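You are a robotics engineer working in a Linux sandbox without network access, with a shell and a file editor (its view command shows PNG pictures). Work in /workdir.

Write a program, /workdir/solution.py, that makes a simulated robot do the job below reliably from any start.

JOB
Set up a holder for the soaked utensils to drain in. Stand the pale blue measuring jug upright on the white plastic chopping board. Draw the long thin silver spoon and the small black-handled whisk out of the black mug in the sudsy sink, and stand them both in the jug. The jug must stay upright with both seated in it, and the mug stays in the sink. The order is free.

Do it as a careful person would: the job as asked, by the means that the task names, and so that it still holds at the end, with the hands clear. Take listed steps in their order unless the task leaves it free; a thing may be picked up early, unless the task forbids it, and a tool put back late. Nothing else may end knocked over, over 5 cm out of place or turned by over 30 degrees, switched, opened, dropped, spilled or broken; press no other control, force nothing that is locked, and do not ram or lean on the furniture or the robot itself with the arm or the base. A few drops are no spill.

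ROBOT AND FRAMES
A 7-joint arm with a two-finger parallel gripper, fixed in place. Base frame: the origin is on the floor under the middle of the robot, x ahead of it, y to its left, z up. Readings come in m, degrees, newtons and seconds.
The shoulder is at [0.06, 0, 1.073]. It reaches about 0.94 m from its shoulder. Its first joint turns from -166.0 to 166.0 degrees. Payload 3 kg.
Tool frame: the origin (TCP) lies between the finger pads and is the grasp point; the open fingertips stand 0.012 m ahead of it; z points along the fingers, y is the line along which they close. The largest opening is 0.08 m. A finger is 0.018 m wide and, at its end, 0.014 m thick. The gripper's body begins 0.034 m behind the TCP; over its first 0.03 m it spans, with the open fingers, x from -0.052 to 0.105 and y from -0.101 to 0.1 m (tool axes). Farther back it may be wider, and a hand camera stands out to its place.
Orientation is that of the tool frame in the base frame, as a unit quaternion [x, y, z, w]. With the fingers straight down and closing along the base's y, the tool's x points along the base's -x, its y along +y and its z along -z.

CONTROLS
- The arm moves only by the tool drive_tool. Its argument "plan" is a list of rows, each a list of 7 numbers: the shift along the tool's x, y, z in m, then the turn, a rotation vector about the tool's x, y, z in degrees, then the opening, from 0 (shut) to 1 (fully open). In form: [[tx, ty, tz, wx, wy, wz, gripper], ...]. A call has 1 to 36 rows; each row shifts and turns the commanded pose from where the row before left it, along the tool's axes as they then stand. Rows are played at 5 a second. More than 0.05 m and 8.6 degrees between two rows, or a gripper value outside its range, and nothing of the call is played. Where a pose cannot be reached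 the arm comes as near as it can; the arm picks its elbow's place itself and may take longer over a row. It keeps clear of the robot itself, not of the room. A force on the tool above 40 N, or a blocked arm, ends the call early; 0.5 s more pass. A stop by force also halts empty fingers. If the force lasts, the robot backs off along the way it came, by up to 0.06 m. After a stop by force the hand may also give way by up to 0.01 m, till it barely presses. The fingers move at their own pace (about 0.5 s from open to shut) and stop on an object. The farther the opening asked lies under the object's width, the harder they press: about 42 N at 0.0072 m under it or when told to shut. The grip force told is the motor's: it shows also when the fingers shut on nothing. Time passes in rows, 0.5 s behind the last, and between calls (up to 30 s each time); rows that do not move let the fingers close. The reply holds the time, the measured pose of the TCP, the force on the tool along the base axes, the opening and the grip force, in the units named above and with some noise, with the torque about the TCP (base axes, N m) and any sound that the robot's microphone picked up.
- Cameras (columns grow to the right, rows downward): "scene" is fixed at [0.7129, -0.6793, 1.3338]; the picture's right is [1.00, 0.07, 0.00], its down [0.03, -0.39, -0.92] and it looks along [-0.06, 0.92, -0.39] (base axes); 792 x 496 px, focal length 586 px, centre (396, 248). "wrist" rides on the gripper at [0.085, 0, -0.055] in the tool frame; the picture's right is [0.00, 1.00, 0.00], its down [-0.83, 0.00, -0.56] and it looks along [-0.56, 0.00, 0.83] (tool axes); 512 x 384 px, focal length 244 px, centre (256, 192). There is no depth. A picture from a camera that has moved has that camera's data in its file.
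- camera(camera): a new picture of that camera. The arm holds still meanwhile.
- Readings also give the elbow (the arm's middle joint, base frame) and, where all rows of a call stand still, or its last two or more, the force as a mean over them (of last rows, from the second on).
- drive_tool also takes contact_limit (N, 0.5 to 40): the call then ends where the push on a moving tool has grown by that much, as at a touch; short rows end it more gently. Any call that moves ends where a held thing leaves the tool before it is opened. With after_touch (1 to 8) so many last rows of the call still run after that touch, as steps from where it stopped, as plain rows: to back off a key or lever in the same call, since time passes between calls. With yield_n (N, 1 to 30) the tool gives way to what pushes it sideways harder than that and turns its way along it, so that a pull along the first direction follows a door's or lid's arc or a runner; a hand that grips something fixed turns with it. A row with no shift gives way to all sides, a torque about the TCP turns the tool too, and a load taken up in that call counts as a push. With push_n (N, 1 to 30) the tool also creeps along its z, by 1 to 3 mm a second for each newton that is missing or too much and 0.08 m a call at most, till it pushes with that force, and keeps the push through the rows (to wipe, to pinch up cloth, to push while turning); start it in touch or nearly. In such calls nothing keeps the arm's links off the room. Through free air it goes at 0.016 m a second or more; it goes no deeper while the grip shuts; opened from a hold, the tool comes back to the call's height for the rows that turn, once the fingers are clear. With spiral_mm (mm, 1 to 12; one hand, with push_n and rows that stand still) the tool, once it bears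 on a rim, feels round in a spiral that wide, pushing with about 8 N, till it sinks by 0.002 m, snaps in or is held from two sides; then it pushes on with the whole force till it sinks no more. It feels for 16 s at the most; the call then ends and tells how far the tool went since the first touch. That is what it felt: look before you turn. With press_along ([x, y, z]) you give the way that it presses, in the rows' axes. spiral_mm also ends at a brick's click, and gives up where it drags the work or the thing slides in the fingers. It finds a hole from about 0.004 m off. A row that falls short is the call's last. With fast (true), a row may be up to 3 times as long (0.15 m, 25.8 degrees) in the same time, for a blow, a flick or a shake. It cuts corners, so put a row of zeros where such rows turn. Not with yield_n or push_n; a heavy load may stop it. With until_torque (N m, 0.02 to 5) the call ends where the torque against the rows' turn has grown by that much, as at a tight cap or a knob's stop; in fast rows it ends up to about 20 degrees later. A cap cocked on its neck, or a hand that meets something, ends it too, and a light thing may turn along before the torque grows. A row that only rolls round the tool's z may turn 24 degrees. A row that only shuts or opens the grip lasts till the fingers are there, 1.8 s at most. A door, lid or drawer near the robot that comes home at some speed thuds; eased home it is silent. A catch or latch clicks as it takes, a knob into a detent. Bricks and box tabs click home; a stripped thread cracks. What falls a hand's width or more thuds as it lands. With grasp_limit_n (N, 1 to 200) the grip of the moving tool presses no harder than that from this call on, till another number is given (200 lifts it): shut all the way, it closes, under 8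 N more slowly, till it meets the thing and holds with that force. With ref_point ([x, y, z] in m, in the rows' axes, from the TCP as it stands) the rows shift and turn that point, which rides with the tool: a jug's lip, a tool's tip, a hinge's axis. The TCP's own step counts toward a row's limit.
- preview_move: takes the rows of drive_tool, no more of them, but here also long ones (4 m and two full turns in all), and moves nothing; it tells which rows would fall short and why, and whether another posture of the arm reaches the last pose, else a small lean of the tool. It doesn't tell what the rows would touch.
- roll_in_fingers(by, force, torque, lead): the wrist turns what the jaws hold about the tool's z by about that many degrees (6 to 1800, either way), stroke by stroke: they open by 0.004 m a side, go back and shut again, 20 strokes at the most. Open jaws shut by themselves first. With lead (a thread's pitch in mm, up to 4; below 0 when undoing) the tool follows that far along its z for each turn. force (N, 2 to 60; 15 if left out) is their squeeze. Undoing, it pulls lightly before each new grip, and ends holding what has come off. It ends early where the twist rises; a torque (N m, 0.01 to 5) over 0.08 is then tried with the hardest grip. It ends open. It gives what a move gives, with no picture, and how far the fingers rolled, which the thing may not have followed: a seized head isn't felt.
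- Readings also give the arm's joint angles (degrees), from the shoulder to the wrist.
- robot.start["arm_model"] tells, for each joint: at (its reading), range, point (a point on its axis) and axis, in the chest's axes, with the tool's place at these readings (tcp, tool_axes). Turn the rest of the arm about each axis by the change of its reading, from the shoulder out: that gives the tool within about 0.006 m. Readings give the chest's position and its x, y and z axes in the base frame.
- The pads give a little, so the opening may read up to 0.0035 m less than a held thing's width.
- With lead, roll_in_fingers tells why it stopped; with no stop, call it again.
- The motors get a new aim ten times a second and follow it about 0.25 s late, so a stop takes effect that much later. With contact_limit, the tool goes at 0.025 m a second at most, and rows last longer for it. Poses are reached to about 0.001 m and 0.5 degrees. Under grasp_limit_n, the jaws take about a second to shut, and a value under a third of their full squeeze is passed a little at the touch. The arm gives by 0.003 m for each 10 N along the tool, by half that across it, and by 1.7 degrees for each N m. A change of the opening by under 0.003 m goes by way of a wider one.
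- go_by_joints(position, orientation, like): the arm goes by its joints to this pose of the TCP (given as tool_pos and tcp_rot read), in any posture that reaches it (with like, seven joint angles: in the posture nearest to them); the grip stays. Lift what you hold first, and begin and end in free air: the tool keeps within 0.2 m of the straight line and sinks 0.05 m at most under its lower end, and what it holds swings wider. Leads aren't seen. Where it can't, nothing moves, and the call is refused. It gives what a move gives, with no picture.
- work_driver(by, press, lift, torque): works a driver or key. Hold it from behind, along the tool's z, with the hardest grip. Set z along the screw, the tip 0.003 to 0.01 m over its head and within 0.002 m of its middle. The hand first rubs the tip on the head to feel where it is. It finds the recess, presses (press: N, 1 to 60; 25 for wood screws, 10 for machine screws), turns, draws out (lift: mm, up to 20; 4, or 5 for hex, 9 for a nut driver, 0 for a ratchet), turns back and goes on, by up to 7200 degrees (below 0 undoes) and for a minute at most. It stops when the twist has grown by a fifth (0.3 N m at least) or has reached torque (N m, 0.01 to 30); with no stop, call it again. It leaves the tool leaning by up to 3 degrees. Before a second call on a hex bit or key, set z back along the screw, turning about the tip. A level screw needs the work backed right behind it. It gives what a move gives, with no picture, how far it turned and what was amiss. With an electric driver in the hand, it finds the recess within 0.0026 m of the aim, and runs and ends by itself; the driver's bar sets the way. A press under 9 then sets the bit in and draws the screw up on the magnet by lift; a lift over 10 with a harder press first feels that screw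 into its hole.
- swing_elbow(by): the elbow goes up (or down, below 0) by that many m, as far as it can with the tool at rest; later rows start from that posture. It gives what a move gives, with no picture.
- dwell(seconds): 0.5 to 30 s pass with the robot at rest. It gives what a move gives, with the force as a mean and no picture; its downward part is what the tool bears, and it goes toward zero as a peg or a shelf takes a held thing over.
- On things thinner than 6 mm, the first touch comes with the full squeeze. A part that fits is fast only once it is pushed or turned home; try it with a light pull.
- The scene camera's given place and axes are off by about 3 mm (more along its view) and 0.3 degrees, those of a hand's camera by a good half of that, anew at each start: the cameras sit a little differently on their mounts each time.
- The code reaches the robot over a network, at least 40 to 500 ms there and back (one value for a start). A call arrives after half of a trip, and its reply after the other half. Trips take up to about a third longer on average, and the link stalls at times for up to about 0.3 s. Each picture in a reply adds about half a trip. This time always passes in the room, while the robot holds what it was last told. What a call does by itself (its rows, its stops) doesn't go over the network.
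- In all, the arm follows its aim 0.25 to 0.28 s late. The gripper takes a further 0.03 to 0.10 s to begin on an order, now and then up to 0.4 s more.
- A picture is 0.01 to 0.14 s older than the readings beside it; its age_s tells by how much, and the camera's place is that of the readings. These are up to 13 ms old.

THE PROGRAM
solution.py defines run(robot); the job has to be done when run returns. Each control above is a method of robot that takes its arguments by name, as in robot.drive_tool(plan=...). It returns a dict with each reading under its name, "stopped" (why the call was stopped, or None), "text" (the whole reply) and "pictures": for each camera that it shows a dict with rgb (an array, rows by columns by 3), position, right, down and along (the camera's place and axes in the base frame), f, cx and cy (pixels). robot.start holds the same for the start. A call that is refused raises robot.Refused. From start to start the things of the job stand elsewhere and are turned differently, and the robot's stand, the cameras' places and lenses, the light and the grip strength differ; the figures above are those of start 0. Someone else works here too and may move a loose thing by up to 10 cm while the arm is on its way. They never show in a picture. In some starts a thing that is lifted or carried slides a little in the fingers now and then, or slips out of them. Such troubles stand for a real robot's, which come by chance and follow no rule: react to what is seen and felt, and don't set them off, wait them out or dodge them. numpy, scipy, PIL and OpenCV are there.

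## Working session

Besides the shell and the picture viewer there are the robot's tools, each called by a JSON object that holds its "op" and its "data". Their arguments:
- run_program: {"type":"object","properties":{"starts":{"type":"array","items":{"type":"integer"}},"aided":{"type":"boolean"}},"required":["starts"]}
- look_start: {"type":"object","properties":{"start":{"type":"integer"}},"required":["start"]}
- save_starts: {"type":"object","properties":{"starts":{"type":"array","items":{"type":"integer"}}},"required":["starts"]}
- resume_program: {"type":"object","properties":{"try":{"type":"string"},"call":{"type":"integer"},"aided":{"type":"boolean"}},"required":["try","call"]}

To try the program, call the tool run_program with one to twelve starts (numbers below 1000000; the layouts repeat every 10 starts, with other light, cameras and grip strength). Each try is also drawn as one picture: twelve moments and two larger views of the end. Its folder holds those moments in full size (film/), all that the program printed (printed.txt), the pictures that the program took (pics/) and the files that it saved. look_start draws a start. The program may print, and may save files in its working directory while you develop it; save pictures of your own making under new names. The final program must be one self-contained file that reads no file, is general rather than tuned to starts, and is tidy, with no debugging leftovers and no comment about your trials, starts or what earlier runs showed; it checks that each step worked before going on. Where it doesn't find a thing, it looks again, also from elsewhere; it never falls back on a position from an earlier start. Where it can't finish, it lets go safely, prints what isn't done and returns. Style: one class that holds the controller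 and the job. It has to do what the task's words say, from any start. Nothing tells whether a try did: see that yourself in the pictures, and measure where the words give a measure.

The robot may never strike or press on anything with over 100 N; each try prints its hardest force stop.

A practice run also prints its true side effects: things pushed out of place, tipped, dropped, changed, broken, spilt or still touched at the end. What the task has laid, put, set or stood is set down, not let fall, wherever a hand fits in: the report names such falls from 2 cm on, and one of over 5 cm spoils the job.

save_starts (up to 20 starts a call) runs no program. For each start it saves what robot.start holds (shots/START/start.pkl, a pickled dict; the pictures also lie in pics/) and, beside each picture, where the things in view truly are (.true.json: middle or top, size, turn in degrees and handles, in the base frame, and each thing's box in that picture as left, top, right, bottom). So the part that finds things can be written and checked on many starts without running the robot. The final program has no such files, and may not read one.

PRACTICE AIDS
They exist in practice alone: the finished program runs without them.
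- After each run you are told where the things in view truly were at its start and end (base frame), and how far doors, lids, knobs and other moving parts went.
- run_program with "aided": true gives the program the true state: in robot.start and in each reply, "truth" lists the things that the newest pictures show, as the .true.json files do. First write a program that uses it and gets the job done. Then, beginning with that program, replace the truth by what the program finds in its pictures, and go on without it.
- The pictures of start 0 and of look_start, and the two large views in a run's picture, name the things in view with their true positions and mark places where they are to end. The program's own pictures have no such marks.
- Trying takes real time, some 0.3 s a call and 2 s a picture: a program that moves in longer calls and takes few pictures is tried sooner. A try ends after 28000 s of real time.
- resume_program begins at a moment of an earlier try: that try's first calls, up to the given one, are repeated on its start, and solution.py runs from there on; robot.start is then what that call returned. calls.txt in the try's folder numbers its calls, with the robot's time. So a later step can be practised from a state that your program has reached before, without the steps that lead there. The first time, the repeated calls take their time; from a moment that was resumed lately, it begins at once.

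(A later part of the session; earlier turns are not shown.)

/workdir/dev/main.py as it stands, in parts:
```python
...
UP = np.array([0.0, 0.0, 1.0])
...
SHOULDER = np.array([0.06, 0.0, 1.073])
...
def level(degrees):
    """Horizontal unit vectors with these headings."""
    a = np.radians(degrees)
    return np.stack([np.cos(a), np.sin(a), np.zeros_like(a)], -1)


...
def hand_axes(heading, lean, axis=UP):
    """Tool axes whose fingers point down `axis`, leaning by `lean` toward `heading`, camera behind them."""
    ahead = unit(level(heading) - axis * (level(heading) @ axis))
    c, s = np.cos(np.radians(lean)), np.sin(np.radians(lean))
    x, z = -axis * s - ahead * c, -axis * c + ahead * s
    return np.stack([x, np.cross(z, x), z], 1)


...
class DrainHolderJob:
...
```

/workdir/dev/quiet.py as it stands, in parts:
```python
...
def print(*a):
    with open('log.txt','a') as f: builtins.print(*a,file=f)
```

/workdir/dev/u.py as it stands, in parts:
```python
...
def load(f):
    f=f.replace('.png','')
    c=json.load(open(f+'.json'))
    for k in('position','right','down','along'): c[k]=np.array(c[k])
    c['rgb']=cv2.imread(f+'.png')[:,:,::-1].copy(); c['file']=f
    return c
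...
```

View /tmp/m.png

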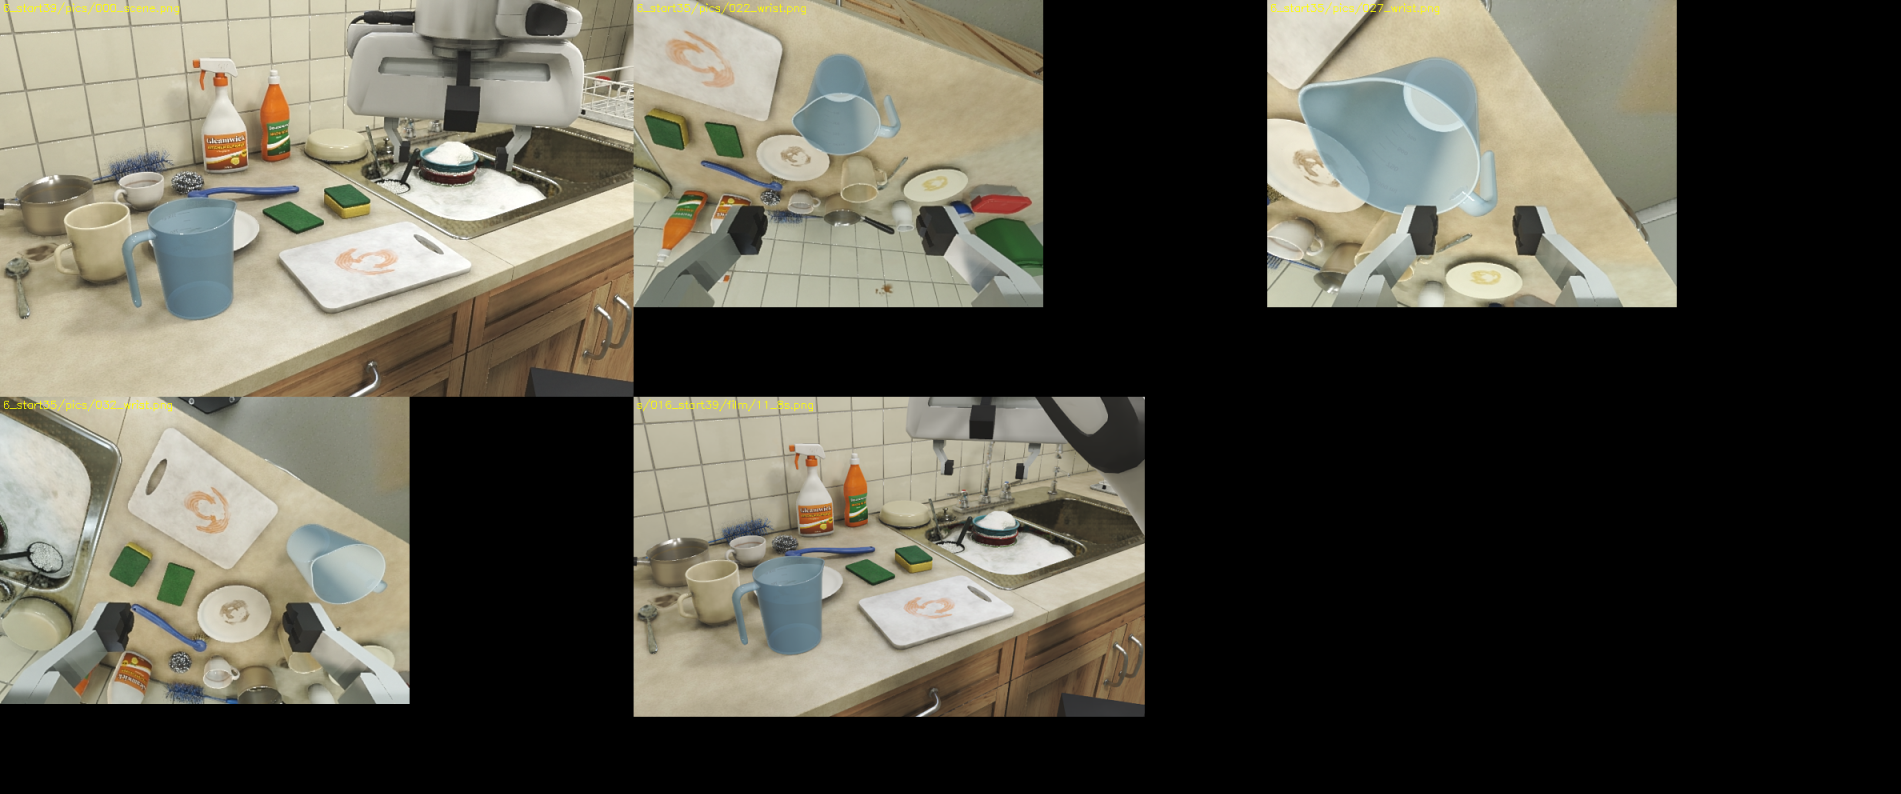

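```bash
cd /workdir && python3 - <<'E'
import pickle,glob,numpy as np,json
for s in range(0,51):
    f=glob.glob(f'/workdir/shots/{s}/pics/000_scene.json')+glob.glob(f'/workdir/runs/*_start{s}/pics/000_scene.json')
    if not f: continue
    c=json.load(open(f[0])); p=np.array(c['position'])
    r=np.hypot(p[0]-0.06,p[1])
    if r<0.75: print(s,np.round(p,2),'r %.2f b %.0f'%(r,np.degrees(np.arctan2(p[1],p[0]-0.06))))
E
cat > dev/exp.py <<'E'

def run(robot):
    job = DrainHolderJob(robot)
    pos, axes = job.pose
    print(pos, robot.start['joint angles'], robot.start['elbow'], robot.start['pictures']['scene']['position'])
    for name, d in (("up", (0, 0, .12)), ("+x", (.25, 0, 0)), ("+x+y", (.25, .1, 0)), ("+x-y", (.3, -.1, 0)), ("+x down", (.25, 0, -.05)), ("+y", (0, .1, 0)), ("+x up", (.3, 0, .1)), ("-y", (0, -.08, 0))):
        n = 8
        r = robot.preview_move(plan=[[*(axes.T @ np.array(d) / n).tolist(), 0, 0, 0, 1]] * n)
        print(name, r['text'][:230].replace('\n', ' | '))
    for h, rr, z, like in ((70, .42, .29, 0), (45, .42, .29, 1), (45, .42, .15, 1), (20, .42, .29, 1), (20, .42, .15, 0)):
        try:
            k = dict(like=[h, -15, 0, 90, 0, 105, 0]) if like else {}
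            job.state = robot.go_by_joints(position=(SHOULDER + level(float(h)) * rr + UP * z).tolist(), orientation=Rotation.from_matrix(hand_axes(float(h), 0)).as_quat().tolist(), **k)
            print(h, rr, z, like, 'ok', job.state['joint angles'], job.state['time_s'])
        except robot.Refused as e: print(h, rr, z, like, e)
E
cat dev/main.py dev/exp.py > solution.py
```

```text
1 [ 0.25 -0.62  1.45] r 0.65 b -73
7 [-0.34 -0.62  1.21] r 0.74 b -123
9 [-0.6   0.29  1.29] r 0.72 b 157
10 [ 0.19 -0.61  1.24] r 0.62 b -78
12 [0.53 0.38 2.  ] r 0.61 b 38
15 [-0.1   0.68  1.41] r 0.70 b 103
16 [ 0.11 -0.67  1.19] r 0.67 b -86
19 [ 0.57 -0.31  1.21] r 0.60 b -32
20 [0.43 0.4  1.95] r 0.55 b 48
23 [-0.41  0.54  1.29] r 0.72 b 131
25 [-0.08  0.72  1.38] r 0.74 b 101
27 [-0.33 -0.59  1.32] r 0.70 b -123
30 [ 0.66 -0.01  1.96] r 0.60 b -1
32 [-0.19  0.65  1.41] r 0.70 b 111
35 [-0.08  0.73  1.38] r 0.74 b 101
37 [ 0.38 -0.34  2.01] r 0.47 b -47
40 [0.48 0.12 1.97] r 0.43 b 16
42 [ 0.22 -0.63  1.22] r 0.65 b -76
45 [ 0.3  -0.61  1.39] r 0.66 b -68
46 [0.41 0.22 2.02] r 0.41 b 32
48 [0.45 0.63 1.37] r 0.74 b 58
```

{"op": "run_program", "data": {"starts": [39,49]}}

```text
start 39: the program ran to its end; ended at 3 s after 13 calls; force stops 0; side effects: none; picture: runs/017_start39/film.png
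truly, at the start (base frame, m): measuring jug middle [-0.002, 0.745, 0.972], turned 141.0 degrees; plastic board middle [0.174, 0.492, 0.905], turned -50.0 degrees; long spoon middle [0.674, 0.539, 0.87], turned -113.0 degrees; small whisk middle [0.666, 0.484, 0.845], turned 129.0 degrees
truly, at the end (base frame, m): measuring jug middle [-0.002, 0.745, 0.972], turned 141.0 degrees; plastic board middle [0.174, 0.492, 0.905], turned -50.0 degrees; long spoon middle [0.674, 0.539, 0.87], turned -113.0 degrees; small whisk middle [0.666, 0.484, 0.845], turned 129.0 degrees
[-0.1235  0.3917  1.2106] [27.2, -60.2, 53.1, 117.8, 45.5, 103.3, 73.7] [-0.1922, -0.0576, 1.2729] [-0.6315  0.4078  1.3821]
up would fall short: row 4, 5, 6, 7, 8 (row 4: the arm would meet the robot's body; short by 0.007 m and 0.0 degrees; no clear posture reaches the last pose from here; it does with the tool turned by [0.0, -30.0, 0.0] degrees about t
+x would fall short: row 4, 5, 6, 7, 8 (row 4: the arm would meet the robot's body; short by 0.018 m and 0.0 degrees; another posture of the arm reaches the last pose)
+x+y would fall short: row 4, 5, 6, 7, 8 (row 4: the arm would meet the robot's body; short by 0.022 m and 0.0 degrees; another posture of the arm reaches the last pose)
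+x-y would fall short: row 3, 4, 5, 6, 7, 8 (row 3: the arm would meet the robot's body; short by 0.031 m and 0.0 degrees; another posture of the arm reaches the last pose)
+x down would fall short: row 4, 5, 6, 7, 8 (row 4: the arm would meet the robot's body; short by 0.009 m and 0.0 degrees; another posture of the arm reaches the last pose)
+y every row is in reach
+x up would fall short: row 3, 4, 5, 6, 7, 8 (row 3: the arm would meet the robot's body; short by 0.024 m and 0.0 degrees; another posture of the arm reaches the last pose)
-y would fall short: row 7, 8 (row 7: the arm would meet the robot's body; short by 0.01 m and 0.0 degrees; no clear posture reaches the last pose from here; it does with the tool turned by [-15.0, 0.0, 0.0] degrees about the base ax
70 0.42 0.29 0 it found no way there; nothing moved
45 0.42 0.29 1 it found no way there; nothing moved
45 0.42 0.15 1 it found no way there; nothing moved
20 0.42 0.29 1 it found no way there; nothing moved
20 0.42 0.15 0 it found no way there; nothing moved

start 49: the program ran to its end; ended at 16 s after 13 calls; force stops 0; side effects: none; picture: runs/017_start49/film.png
truly, at the start (base frame, m): measuring jug middle [-0.002, 0.745, 0.972], turned 141.0 degrees; plastic board middle [0.174, 0.492, 0.905], turned -50.0 degrees; long spoon middle [0.674, 0.538, 0.87], turned -113.0 degrees; small whisk middle [0.666, 0.484, 0.845], turned 129.0 degrees
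truly, at the end (base frame, m): measuring jug middle [-0.002, 0.745, 0.972], turned 141.0 degrees; plastic board middle [0.174, 0.492, 0.905], turned -50.0 degrees; long spoon middle [0.674, 0.538, 0.87], turned -113.0 degrees; small whisk middle [0.666, 0.484, 0.845], turned 129.0 degrees
[-0.0088  0.4648  1.1928] [42.7, -25.7, 46.1, 118.0, 18.5, 81.0, 82.8] [-0.0431, -0.015, 1.3793] [0.9661 0.0098 1.3198]
up would fall short: row 1, 2, 3, 4, 5, 6, 7, 8 (row 1: the arm would meet the robot's body; short by 0.013 m and 0.0 degrees; no clear posture reaches the last pose from here; it does with the tool turned by [-15.0, 0.0, 0.0] degree
+x every row is in reach
+x+y would fall short: row 1, 2, 3, 4, 5, 6, 7, 8 (row 1: the arm would meet the robot's body; short by 0.029 m and 0.0 degrees; another posture of the arm reaches the last pose)
+x-y every row is in reach
+x down every row is in reach
+y would fall short: row 1, 2, 3, 4, 5, 6, 7, 8 (row 1: the arm would meet the robot's body; short by 0.011 m and 0.0 degrees; another posture of the arm reaches the last pose)
+x up would fall short: row 1, 2, 3, 4, 5, 6, 7, 8 (row 1: the arm would meet the robot's body; short by 0.028 m and 0.0 degrees; another posture of the arm reaches the last pose)
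-y would fall short: row 4 (row 4: the arm would meet the robot's body; short by 0.009 m and 0.0 degrees; another posture of the arm reaches the last pose)
70 0.42 0.29 0 ok [103.6, -21.0, -24.4, 94.7, -8.8, 104.3, 8.4] 7.4
45 0.42 0.29 1 ok [43.7, -18.4, 0.9, 94.6, 0.4, 103.7, -0.4] 10.2
45 0.42 0.15 1 ok [17.3, -27.6, 21.6, 121.9, 10.0, 84.0, -9.3] 12.1
20 0.42 0.29 1 ok [19.3, -18.3, 0.5, 94.6, 0.1, 103.7, -0.3] 14.0
20 0.42 0.15 0 ok [18.9, -25.1, 0.8, 122.0, 0.4, 83.0, -0.4] 15.9
```

```bash
cd /workdir/dev; wc -l main.py; sed -n 1,420p main.py
```

```text
1060 main.py
"""Stand the measuring jug on the chopping board and move the whisk and the spoon from the mug into it.

Things are found by fitting their known shapes to several pictures of the hand camera. Grasps and
placements are chosen among many hand poses by clearance and reach. Every step is checked by eye or
by touch, and what has gone wrong is looked for afresh and done again.
"""
import cv2
import numpy as np
from scipy.spatial.transform import Rotation

UP = np.array([0.0, 0.0, 1.0])

# The robot (m).
SHOULDER = np.array([0.06, 0.0, 1.073])
HAND_LENGTH, WRIST_OFFSET = 0.207, 0.088
WRIST_NEAR, WRIST_FAR = 0.33, 0.706
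CAMERA_IN_TOOL = np.array([0.085, 0.0, -0.055])
FULL_OPENING = 0.08
FIRM_GRIP, LIGHT_GRIP = 200, 4

# The kitchen and the things (m).
COUNTER_Z = 0.900
TRANSIT_Z, CARRY_Z, JUG_LIFT = 1.25, 1.35, 0.02
BOARD_LENGTH, BOARD_WIDTH, BOARD_THICK = 0.28, 0.19, 0.011
BOARD_Z = COUNTER_Z + BOARD_THICK
JUG_FOOT_R, JUG_RIM_R, JUG_HEIGHT, JUG_FLOOR = 0.050, 0.060, 0.145, 0.004
JUG_HANDLE = np.array([(0.072, 0.125), (0.082, 0.124), (0.092, 0.116), (0.095, 0.10), (0.095, 0.08),
                       (0.094, 0.06), (0.093, 0.045), (0.092, 0.03)])
JUG_SPOUT = np.array([(-0.066, 0.143), (-0.069, 0.144)])
MUG_RIM_R, MUG_RIM_Z, MUG_DEPTH = 0.045, 0.850, 0.100
MUG_FREE_R = 0.098

# Per utensil: its length, its handle's length and radius, how far under the tip it is held, and how
# far the fingers open for it.
UTENSILS = {
    "whisk": {"length": 0.205, "handle": 0.100, "radius": 0.008, "hold": 0.028, "open": 0.036},
    "spoon": {"length": 0.252, "handle": 0.205, "radius": 0.003, "hold": 0.034, "open": 0.030},
}
SHORTEST_REACH = 0.160

# The scores from which a utensil counts as seen.
SURE_IN_MUG = {"whisk": 0.5, "spoon": 0.42}
SURE_IN_JUG = {"whisk": 0.5, "spoon": 0.28}
SURE_ON_COUNTER = 0.45

# What the opening reads on each thing when it is properly held (m).
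HELD_WIDTHS = {"jug": (0.0012, 0.009), "whisk": (0.009, 0.019), "spoon": (0.0012, 0.011)}

# How often the job looks and acts at most, and how often it goes for one utensil.
ROUNDS, TRIES = 24, 8


def unit(v):
    v = np.asarray(v, float)
    return v / np.linalg.norm(v, axis=-1, keepdims=True)


def level(degrees):
    """Horizontal unit vectors with these headings."""
    a = np.radians(degrees)
    return np.stack([np.cos(a), np.sin(a), np.zeros_like(a)], -1)


def heading_of(v):
    return float(np.degrees(np.arctan2(v[1], v[0])))


def wrap(degrees):
    return (degrees + 180.0) % 360.0 - 180.0


def turn(axis, degrees):
    return Rotation.from_rotvec(unit(axis) * np.radians(degrees)).as_matrix()


def grid(centre, half, step):
    """Points of a level square grid."""
    ticks = np.arange(-half, half + step / 2, step)
    x, y = (a.ravel() for a in np.meshgrid(ticks, ticks))
    return np.asarray(centre, float) + np.stack([x, y, 0 * x], -1)


def hand_axes(heading, lean, axis=UP):
    """Tool axes whose fingers point down `axis`, leaning by `lean` toward `heading`, camera behind them."""
    ahead = unit(level(heading) - axis * (level(heading) @ axis))
    c, s = np.cos(np.radians(lean)), np.sin(np.radians(lean))
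    x, z = -axis * s - ahead * c, -axis * c + ahead * s
    return np.stack([x, np.cross(z, x), z], 1)


def project(view, points):
    """Pixels and depths of points in a view."""
    d = (np.asarray(points, float) - view["position"]) @ view["axes"]
    depth = np.maximum(d[..., 2:], 1e-3)
    return d[..., :2] / depth * view["f"] + view["centre"], depth[..., 0]


def sample(image, uv):
    """Bilinear samples of a one-channel image, zero outside it."""
    flat = np.clip(uv, -9, 9999).astype(np.float32).reshape(-1, 2)
    padded = np.zeros((-(-len(flat) // 256) * 256, 2), np.float32)
    padded[:len(flat)] = flat
    values = cv2.remap(image, padded.reshape(-1, 256, 2), None, cv2.INTER_LINEAR)
    return values.reshape(-1)[:len(flat)].reshape(uv.shape[:-1])


def read(view, channel, points):
    """A channel's values at points, and how far each point is in plain view."""
    uv, _ = project(view, points)
    return sample(view[channel], uv), sample(view["free"], uv)


def climb(score, start, steps, halvings):
    """Pattern search for the maximum of a score that takes many rows of parameters at once."""
    moves = np.stack(np.meshgrid(*[(0.0, -s, s) for s in steps], indexing="ij"), -1).reshape(-1, len(steps))
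    best = np.array(start, float)
    for _ in range(halvings + 1):
        for _ in range(12):
            scores = score(best + moves)
            k = int(np.argmax(scores))
            best = best + moves[k]
            if k == 0:
                break
        moves = moves / 2
    return best, float(scores[k])


def if_sure(fit, score):
    return fit if fit["score"] > score else None


class Setback(Exception):
    """A step did not work; the job looks again and goes on from what it sees."""


class DrainHolderJob:
    def __init__(self, robot):
        self.robot = robot
        self.state = robot.start
        self.opening = FULL_OPENING
        self.jug = self.board = self.mug = None
        self.in_jug = {}
        self.drawn = set()
        self.tries = dict.fromkeys(UTENSILS, 0)
        self.before, self.failed_picks = {}, []
        self.held = None

    # ------------------------------------------------------------------ pictures

    @staticmethod
    def make_view(picture, hand=None):
        """A picture's camera, its light and colour maps, and which pixels the fingers leave free."""
        rgb = cv2.GaussianBlur(picture["rgb"].astype(np.float32), (0, 0), 0.6)
        red, green, blue = np.moveaxis(np.log(rgb + 12.0), 2, 0)
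        view = {"position": np.array(picture["position"]), "f": picture["f"],
                "axes": np.stack([picture["right"], picture["down"], picture["along"]], 1),
                "centre": np.array([picture["cx"] - 0.5, picture["cy"] - 0.5])}
        free = np.ones(red.shape, np.float32)
        if hand is not None:
            pos, axes, opening = hand
            profile = ((-0.001, 0.013), (0.016, 0.013), (-0.001, -0.010), (0.008, -0.040), (0.030, -0.024), (0.030, -0.040))
            finger = np.array([(x, opening / 2 + y, z) for x in (-0.012, 0.012) for y, z in profile])
            for side in (1, -1):
                uv, _ = project(view, pos + (finger * (1, side, 1)) @ axes.T)
                cv2.fillConvexPoly(free, cv2.convexHull(uv.astype(np.int32)), 0.0)
        seen = free > 0
        light, cool, teal = (red + green + blue) / 3, blue - red, green - red
        light -= np.percentile(light[seen], 75)
        cool -= np.median(cool[seen])
        teal -= np.median(teal[seen])
        gx, gy = (cv2.Sobel(light, cv2.CV_32F, *d) / 8 for d in ((1, 0), (0, 1)))
        xx, yy, xy = (cv2.GaussianBlur(g, (0, 0), 2.5) for g in (gx * gx, gy * gy, gx * gy))
        view.update(
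            free=cv2.erode(free, np.ones((5, 5), np.uint8), borderValue=0), colours=(red, green, blue), light=light, cool=cool,
            white=cool + 0.35 * light, grain=((xx - yy) / (xx + yy + 1e-4), 2 * xy / (xx + yy + 1e-4)),
            pale=np.clip((cool - 0.12) / 0.22, 0, 1) * np.clip((0.95 - cool) / 0.15, 0, 1) * np.clip((0.55 - teal) / 0.1, 0, 1))
        return view

    @staticmethod
    def hide(view, points, width=None):
        """The view with the hull of these points, or a line of this width through them, left out."""
        free = view["free"].copy()
        uv, depth = project(view, points)
        uv = np.rint(np.clip(uv, -9999, 9999)).astype(np.int32)
        if width is None:
            cv2.fillConvexPoly(free, cv2.convexHull(uv), 0.0)
        else:
            cv2.polylines(free, [uv], False, 0.0, int(min(width * view["f"] / depth.mean(), 200)) + 1)
        return dict(view, free=free)

    def look(self, camera="wrist"):
        picture = self.robot.camera(camera=camera)["pictures"][camera]
        return self.make_view(picture, (*self.pose, self.state["opening"]) if camera == "wrist" else None)

    # ------------------------------------------------------------------ finding the jug

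    @staticmethod
    def jug_body(base, grow=0.0):
        ring = level(np.arange(0, 360, 7.5))
        return base + np.vstack([ring * (JUG_FOOT_R + grow) + UP * 0.002, ring * (JUG_RIM_R + grow) + UP * JUG_HEIGHT])

    def jug_outline(self, view, base):
        """Pixels evenly spread round the silhouette of the jug's body, and their outward normals."""
        uv, _ = project(view, self.jug_body(base))
        hull = cv2.convexHull(uv.astype(np.float32))[:, 0].astype(float)
        hull = np.vstack([hull, hull[:1]])
        run = np.r_[0, np.cumsum(np.linalg.norm(np.diff(hull, axis=0), axis=1))]
        at = np.linspace(0, run[-1], 72, endpoint=False)
        edge = np.stack([np.interp(at, run, hull[:, 0]), np.interp(at, run, hull[:, 1])], 1)
        tangent = unit(np.roll(edge, -1, 0) - np.roll(edge, 1, 0) + 1e-9)
        return edge, np.stack([tangent[:, 1], -tangent[:, 0]], 1)

    def jug_score(self, views, base, gap):
        """How much of an upright jug's outline is bluer inside than outside."""
        total = weight = 0.0
        for view in views:
            edge, out = self.jug_outline(view, base)
            inner, outer = edge - out * gap, edge + out * gap
            free = sample(view["free"], inner) * sample(view["free"], outer)
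            total += np.sum(np.clip((sample(view["cool"], inner) - sample(view["cool"], outer)) / 0.3, 0, 1) * free)
            weight += free.sum()
        return total / max(weight, 50.0)

    def find_jug(self, views, bases):
        """The upright jug near one of these places: its base, its handle's heading and the fit's score."""
        core = np.array([level(a) * r + UP * z for a in range(0, 360, 60)
                         for r, z in ((0.035, 0.012), (0.04, 0.07), (0.045, 0.135))])
        total = weight = 0.0
        for view in views:
            pale, free = read(view, "pale", bases[:, None] + core)
            total, weight = total + (pale * free).sum(1), weight + free.sum(1)
        fill = total / np.maximum(weight, 14.0)
        base = max(bases[np.argsort(-fill)[:30]], key=lambda b: self.jug_score(views, b, 7.0))
        for gap, step in ((5.0, 0.004), (1.6, 0.002)):
            xy, score = climb(lambda rows: [self.jug_score(views, np.r_[p, base[2]], gap) for p in rows],
                              base[:2], [step] * 2, 2)
            base = np.r_[xy, base[2]]
        headings = np.arange(0, 360, 4.0)
        parts = np.vstack([JUG_HANDLE, JUG_SPOUT])
        points = base + level(headings)[:, None] * parts[:, :1] + UP * parts[:, 1:]
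        votes = 0.0
        for view in views:
            edge, out = self.jug_outline(view, base)
            uv, _ = project(view, points)
            beside = np.einsum("abkj,kj->abk", uv[:, :, None] - edge, out).max(2) > 2.5
            votes = votes + ((sample(view["pale"], uv) - 0.35) * sample(view["free"], uv) * beside).sum(1)
        votes = sum(np.roll(votes, k) for k in (-1, 0, 1))
        return {"base": base, "handle": headings[np.argmax(votes)], "score": score if fill.max() > 0.2 else 0.0}

    # ------------------------------------------------------------------ finding the board

    @staticmethod
    def board_score(views, poses, gap):
        """For rows of (x, y, heading): how well all four edges of the board show, whiter inside."""
        along, across = level(poses[:, 2])[:, None, None], level(poses[:, 2] + 90.0)[:, None, None]
        t = np.linspace(-0.8, 0.8, 10)
        one = np.ones_like(t)
        local = np.array([(one, t), (-one, t), (t, one), (t, -one)]).transpose(0, 2, 1)
        normal = np.trunc(local)
        centre = np.c_[poses[:, :2], np.full(len(poses), BOARD_Z)][:, None, None]
        edge = centre + along * local[..., :1] * BOARD_LENGTH / 2 + across * local[..., 1:] * BOARD_WIDTH / 2
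        out = (along * normal[..., :1] + across * normal[..., 1:]) * gap
        total = weight = 0.0
        for view in views:
            (inner, a), (outer, b) = read(view, "white", edge - out), read(view, "white", edge + out)
            total = total + (np.tanh(np.maximum(inner - outer, 0) / 0.15) * a * b).sum(2)
            weight = weight + (a * b).sum(2)
        return np.exp(np.log(total / np.maximum(weight, 4.0) + 0.02).mean(1))

    def find_board(self, views, centres):
        """The board near one of these places: the middle of its top, its heading and the fit's score."""
        face = level(np.arange(0, 360, 30.0)) * 0.082
        total = weight = 0.0
        for view in views:
            white, free = read(view, "white", centres[:, None] + face)
            light, _ = read(view, "light", centres[:, None] + face)
            total, weight = total + ((white > -0.02) * (light > -0.3) * free).sum(1), weight + free.sum(1)
        centres = centres[np.argsort(-total / np.maximum(weight, 6.0))[:1000], :2]
        poses = [np.c_[centres, np.full(len(centres), heading)] for heading in np.arange(0, 180, 7.5)]
        scores = np.concatenate([self.board_score(views, rows, 0.013) for rows in poses])
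        poses, fits = np.vstack(poses), []
        for _ in range(3):
            pose = poses[np.argmax(scores)]
            scores[np.linalg.norm(poses[:, :2] - pose[:2], axis=1) < 0.06] = 0.0
            for gap in (0.008, 0.005):
                pose, score = climb(lambda rows: self.board_score(views, rows, gap), pose, [0.004, 0.004, 2.0], 1)
            fits.append({"top": np.r_[pose[:2], BOARD_Z], "heading": pose[2], "score": score})
        return max(fits, key=lambda fit: fit["score"])

    # ------------------------------------------------------------------ finding the mug

    @staticmethod
    def mug_score(views, centres, gap):
        """How well a thin dark ring with bright suds in it shows round these centres."""
        ring = level(np.arange(0, 360, 15.0))
        total = weight = 0.0
        for view in views:
            (inner, a), (rim, _), (outer, b) = (read(view, "light", centres[:, None] + ring * (MUG_RIM_R + d))
                                                for d in (-gap, 0.0, gap))
            dark = np.clip((inner - rim) / 0.9, 0, 1) + np.clip((outer - rim) / 0.9, 0, 1)
            total, weight = total + (dark * (inner > -0.8) * a * b).sum(1) / 2, weight + (a * b).sum(1)
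        return total / np.maximum(weight, 20.0)

    def find_mug(self, views, centres):
        """The mug near one of these places: the middle of its rim and the fit's score."""
        fits = []
        for view in views:
            suds, free = read(view, "light", centres[:, None] + level(np.arange(0, 360, 60.0)) * 0.02)
            suds = np.median(suds, 1)
            uv, _ = project(view, centres[:, None] + level(np.arange(0, 360, 30.0)) * MUG_RIM_R)
            rim = np.percentile(sample(cv2.erode(view["light"], np.ones((5, 5), np.uint8)), uv), 70, axis=1)
            rough = np.where((free.min(1) > 0.5) & (suds > -0.7), suds - rim, -9.0)
            near = (centres[np.argsort(-rough)[:150], None] + grid(np.zeros(3), 0.0045, 0.003)).reshape(-1, 3)
            start = near[np.argmax(self.mug_score([view], near, 0.009))]
            sight = start + np.outer(np.arange(-0.016, 0.017, 0.004), unit(view["position"] - start))
            start = sight[np.argmax(self.mug_score(views, sight, 0.009))]
            rim, score = climb(lambda rows: self.mug_score(views, rows, 0.007), start, [0.002] * 3, 2)
            fits.append({"rim": rim, "score": score})
        return max(fits, key=lambda fit: fit["score"])

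    # ------------------------------------------------------------------ finding the utensils

    @staticmethod
    def rod_evidence(views, name, feet, axes, spots, slack=0.0):
        """Per view, line and spot along it: how much it looks like this utensil's handle, and if it is seen."""
        shape = UTENSILS[name]
        points = feet[:, None] + axes[:, None] * spots[:, None]
        radius = shape["radius"] * np.clip(spots / (0.8 * shape["length"]), 0.75, 1.0)[:, None]
        inside, outside = (0.55 * radius, radius) if name == "whisk" else (0.0016, 0.0045)
        fits, frees = [], []
        for view in views:
            uv, depth = project(view, points)
            run = unit(uv[:, -1] - uv[:, 0] + 1e-9)
            normal = np.stack([run[:, 1], -run[:, 0]], 1)[:, None]
            scale = (view["f"] / depth)[..., None]
            inner, outer = normal * scale * inside, normal * (scale * (outside + slack) + 2.0)
            left, right, a, b = (sample(view["light"], uv + d) for d in (outer, -outer, inner, -inner))
            if name == "whisk":
                core = np.maximum(a, b)
                sides = np.tanh(np.maximum(left - core, 0) / 0.7) + np.tanh(np.maximum(right - core, 0) / 0.7)
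                fit = (sides + 1) / 3 * np.clip((-0.6 - core) / 0.4, 0, 1)
            else:
                core = np.array([a, b, sample(view["light"], uv)])
                dark, bright = (core.min(0) + core.mean(0)) / 2, (core.max(0) + core.mean(0)) / 2
                contrast = np.maximum(np.minimum(left, right) - dark, bright - np.maximum(left, right))
                left, right, core = (sample(view["cool"], uv + d) for d in (outer, -outer, 0.0))
                tint = np.maximum(core - np.maximum(left, right), np.minimum(left, right) - core)
                nx, ny = normal[..., 0], normal[..., 1]
                aligned = sample(view["grain"][0], uv) * (nx * nx - ny * ny) + sample(view["grain"][1], uv) * 2 * nx * ny
                fit = np.tanh(np.maximum(contrast, 0) / 0.2 + 3 * np.clip(tint, 0, 0.2)) * np.clip((aligned + 0.1) / 0.5, 0, 1)
            free = sample(view["free"], uv + outer) * sample(view["free"], uv - outer)
            fits.append(fit * free)
            frees.append(free)
        return np.array(fits), np.array(frees)

    def rod_score(self, views, name, feet, axes, spots, slack=0.0):
        """How well all views agree that the handle runs along each of these lines."""
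        fit, free = self.rod_evidence(views, name, feet, axes, spots, slack)
        return np.exp(np.log((fit + 0.1 * (1 - free)).mean(2) + 0.03).mean(0))

    def find_standing(self, views, name, vessel):
        """The utensil that stands in this vessel: its foot, axis and tip, and the fit's score."""
        shape, rim, depth = UTENSILS[name], vessel["rim"], vessel["depth"]
        length = shape["length"]
        if name == "spoon":
            views = [self.hide(v, rim + level(np.arange(0, 361, 10.0)) * (vessel["radius"] + 0.002), 0.012) for v in views]
        feet = grid(rim - UP * depth, vessel["floor"], 0.004)
        feet = feet[np.linalg.norm((feet - rim)[:, :2], axis=1) < vessel["floor"] + 0.001]
        rests = rim + level(np.arange(0, 360, 4.0)) * (vessel["radius"] - shape["radius"])
        axes = unit(rests[None] - feet[:, None]).reshape(-1, 3)
        feet = np.repeat(feet, len(rests), 0)
        rough = self.rod_score(views, name, feet, axes, np.linspace(length - 0.06, length - 0.02, 3), 0.002)
        keep = np.argsort(-rough)[:1500]
        feet, axes = feet[keep], axes[keep]
        spots = np.linspace(0.122, length - 0.012, 24)
        scores = self.rod_score(views, name, feet, axes, spots, 0.001)
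        low_z, high_z = rim[2] - depth + 0.11, rim[2] - depth + 0.85 * length

        def lines(rows):
            low, high = np.c_[rows[:, :2], np.full(len(rows), low_z)], np.c_[rows[:, 2:], np.full(len(rows), high_z)]
            axis = unit(high - low)
            return low - axis * 0.11 / axis[:, 2:], axis

        def inside_score(rows):
            foot, axis = lines(rows)
            beyond = np.linalg.norm((foot + axis * depth / axis[:, 2:] - rim)[:, :2], axis=1) + shape["radius"] - vessel["radius"]
            return self.rod_score(views, name, foot, axis, spots) - 50.0 * np.maximum(beyond, 0)

        fits = []
        for _ in range(3):
            k = np.argmax(scores)
            start = np.concatenate([(feet[k] + axes[k] / axes[k, 2] * (z - feet[k, 2]))[:2] for z in (low_z, high_z)])
            fits.append(climb(inside_score, start, [0.002] * 4, 2))
            scores[np.linalg.norm(feet - feet[k] + (axes - axes[k]) * length, axis=1) < 0.015] = 0.0
        best, score = max(fits, key=lambda fit: fit[1])
        return self.fit_tip(views, name, *lines(best[None]), score)

    def fit_tip(self, views, name, feet, axes, score):
        """The utensil on this one line, slid along it toward where its handle is seen to end."""
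        length, axis = UTENSILS[name]["length"], axes[0]
        ends = np.arange(length - 0.03, length + 0.02, 0.001)
        fit, free = self.rod_evidence(views, name, feet, axes, ends)
        profile = fit[:, 0].sum(0) / np.maximum(free[:, 0].sum(0), 1.0)
        end = ends[np.argmax(np.cumsum(profile - 0.5 * profile[:15].mean()))]
        tip = feet[0] + axis * 0.5 * (end + length)
        return {"foot": tip - axis * length, "axis": axis, "tip": tip, "score": score}

    def find_fallen(self, view, before, name, middle):
        """Where a handle with a head at one end lies newly on the counter round `middle`: its foot and axis."""
        shape, pitch, fits = UTENSILS[name], 0.006, []
        offsets, spots = np.arange(-0.38, 0.38, 0.002), np.arange(0.0, 0.76, pitch)
        to_middle = shape["length"] - shape["handle"] / 2
        for axis in level(np.arange(0, 180, 2.0)):
            feet = middle + UP * 0.008 + np.outer(offsets, np.cross(UP, axis)) - axis * 0.38
            points = feet[:, None] + axis * spots[:, None]
            (new, old), free = self.rod_evidence([view, before], name, feet, np.tile(axis, (len(feet), 1)), spots)
            gain = np.maximum(new - cv2.dilate(old, np.ones((5, 1), np.uint8)), 0) * free[1]
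            handle = cv2.blur(gain, (round(shape["handle"] / pitch), 1), borderType=cv2.BORDER_CONSTANT)
            change = np.abs(read(view, "light", points)[0] - read(before, "light", points)[0]) * free.min(0)
            head = cv2.blur(np.tanh(change / 0.3), (6, 9))
```

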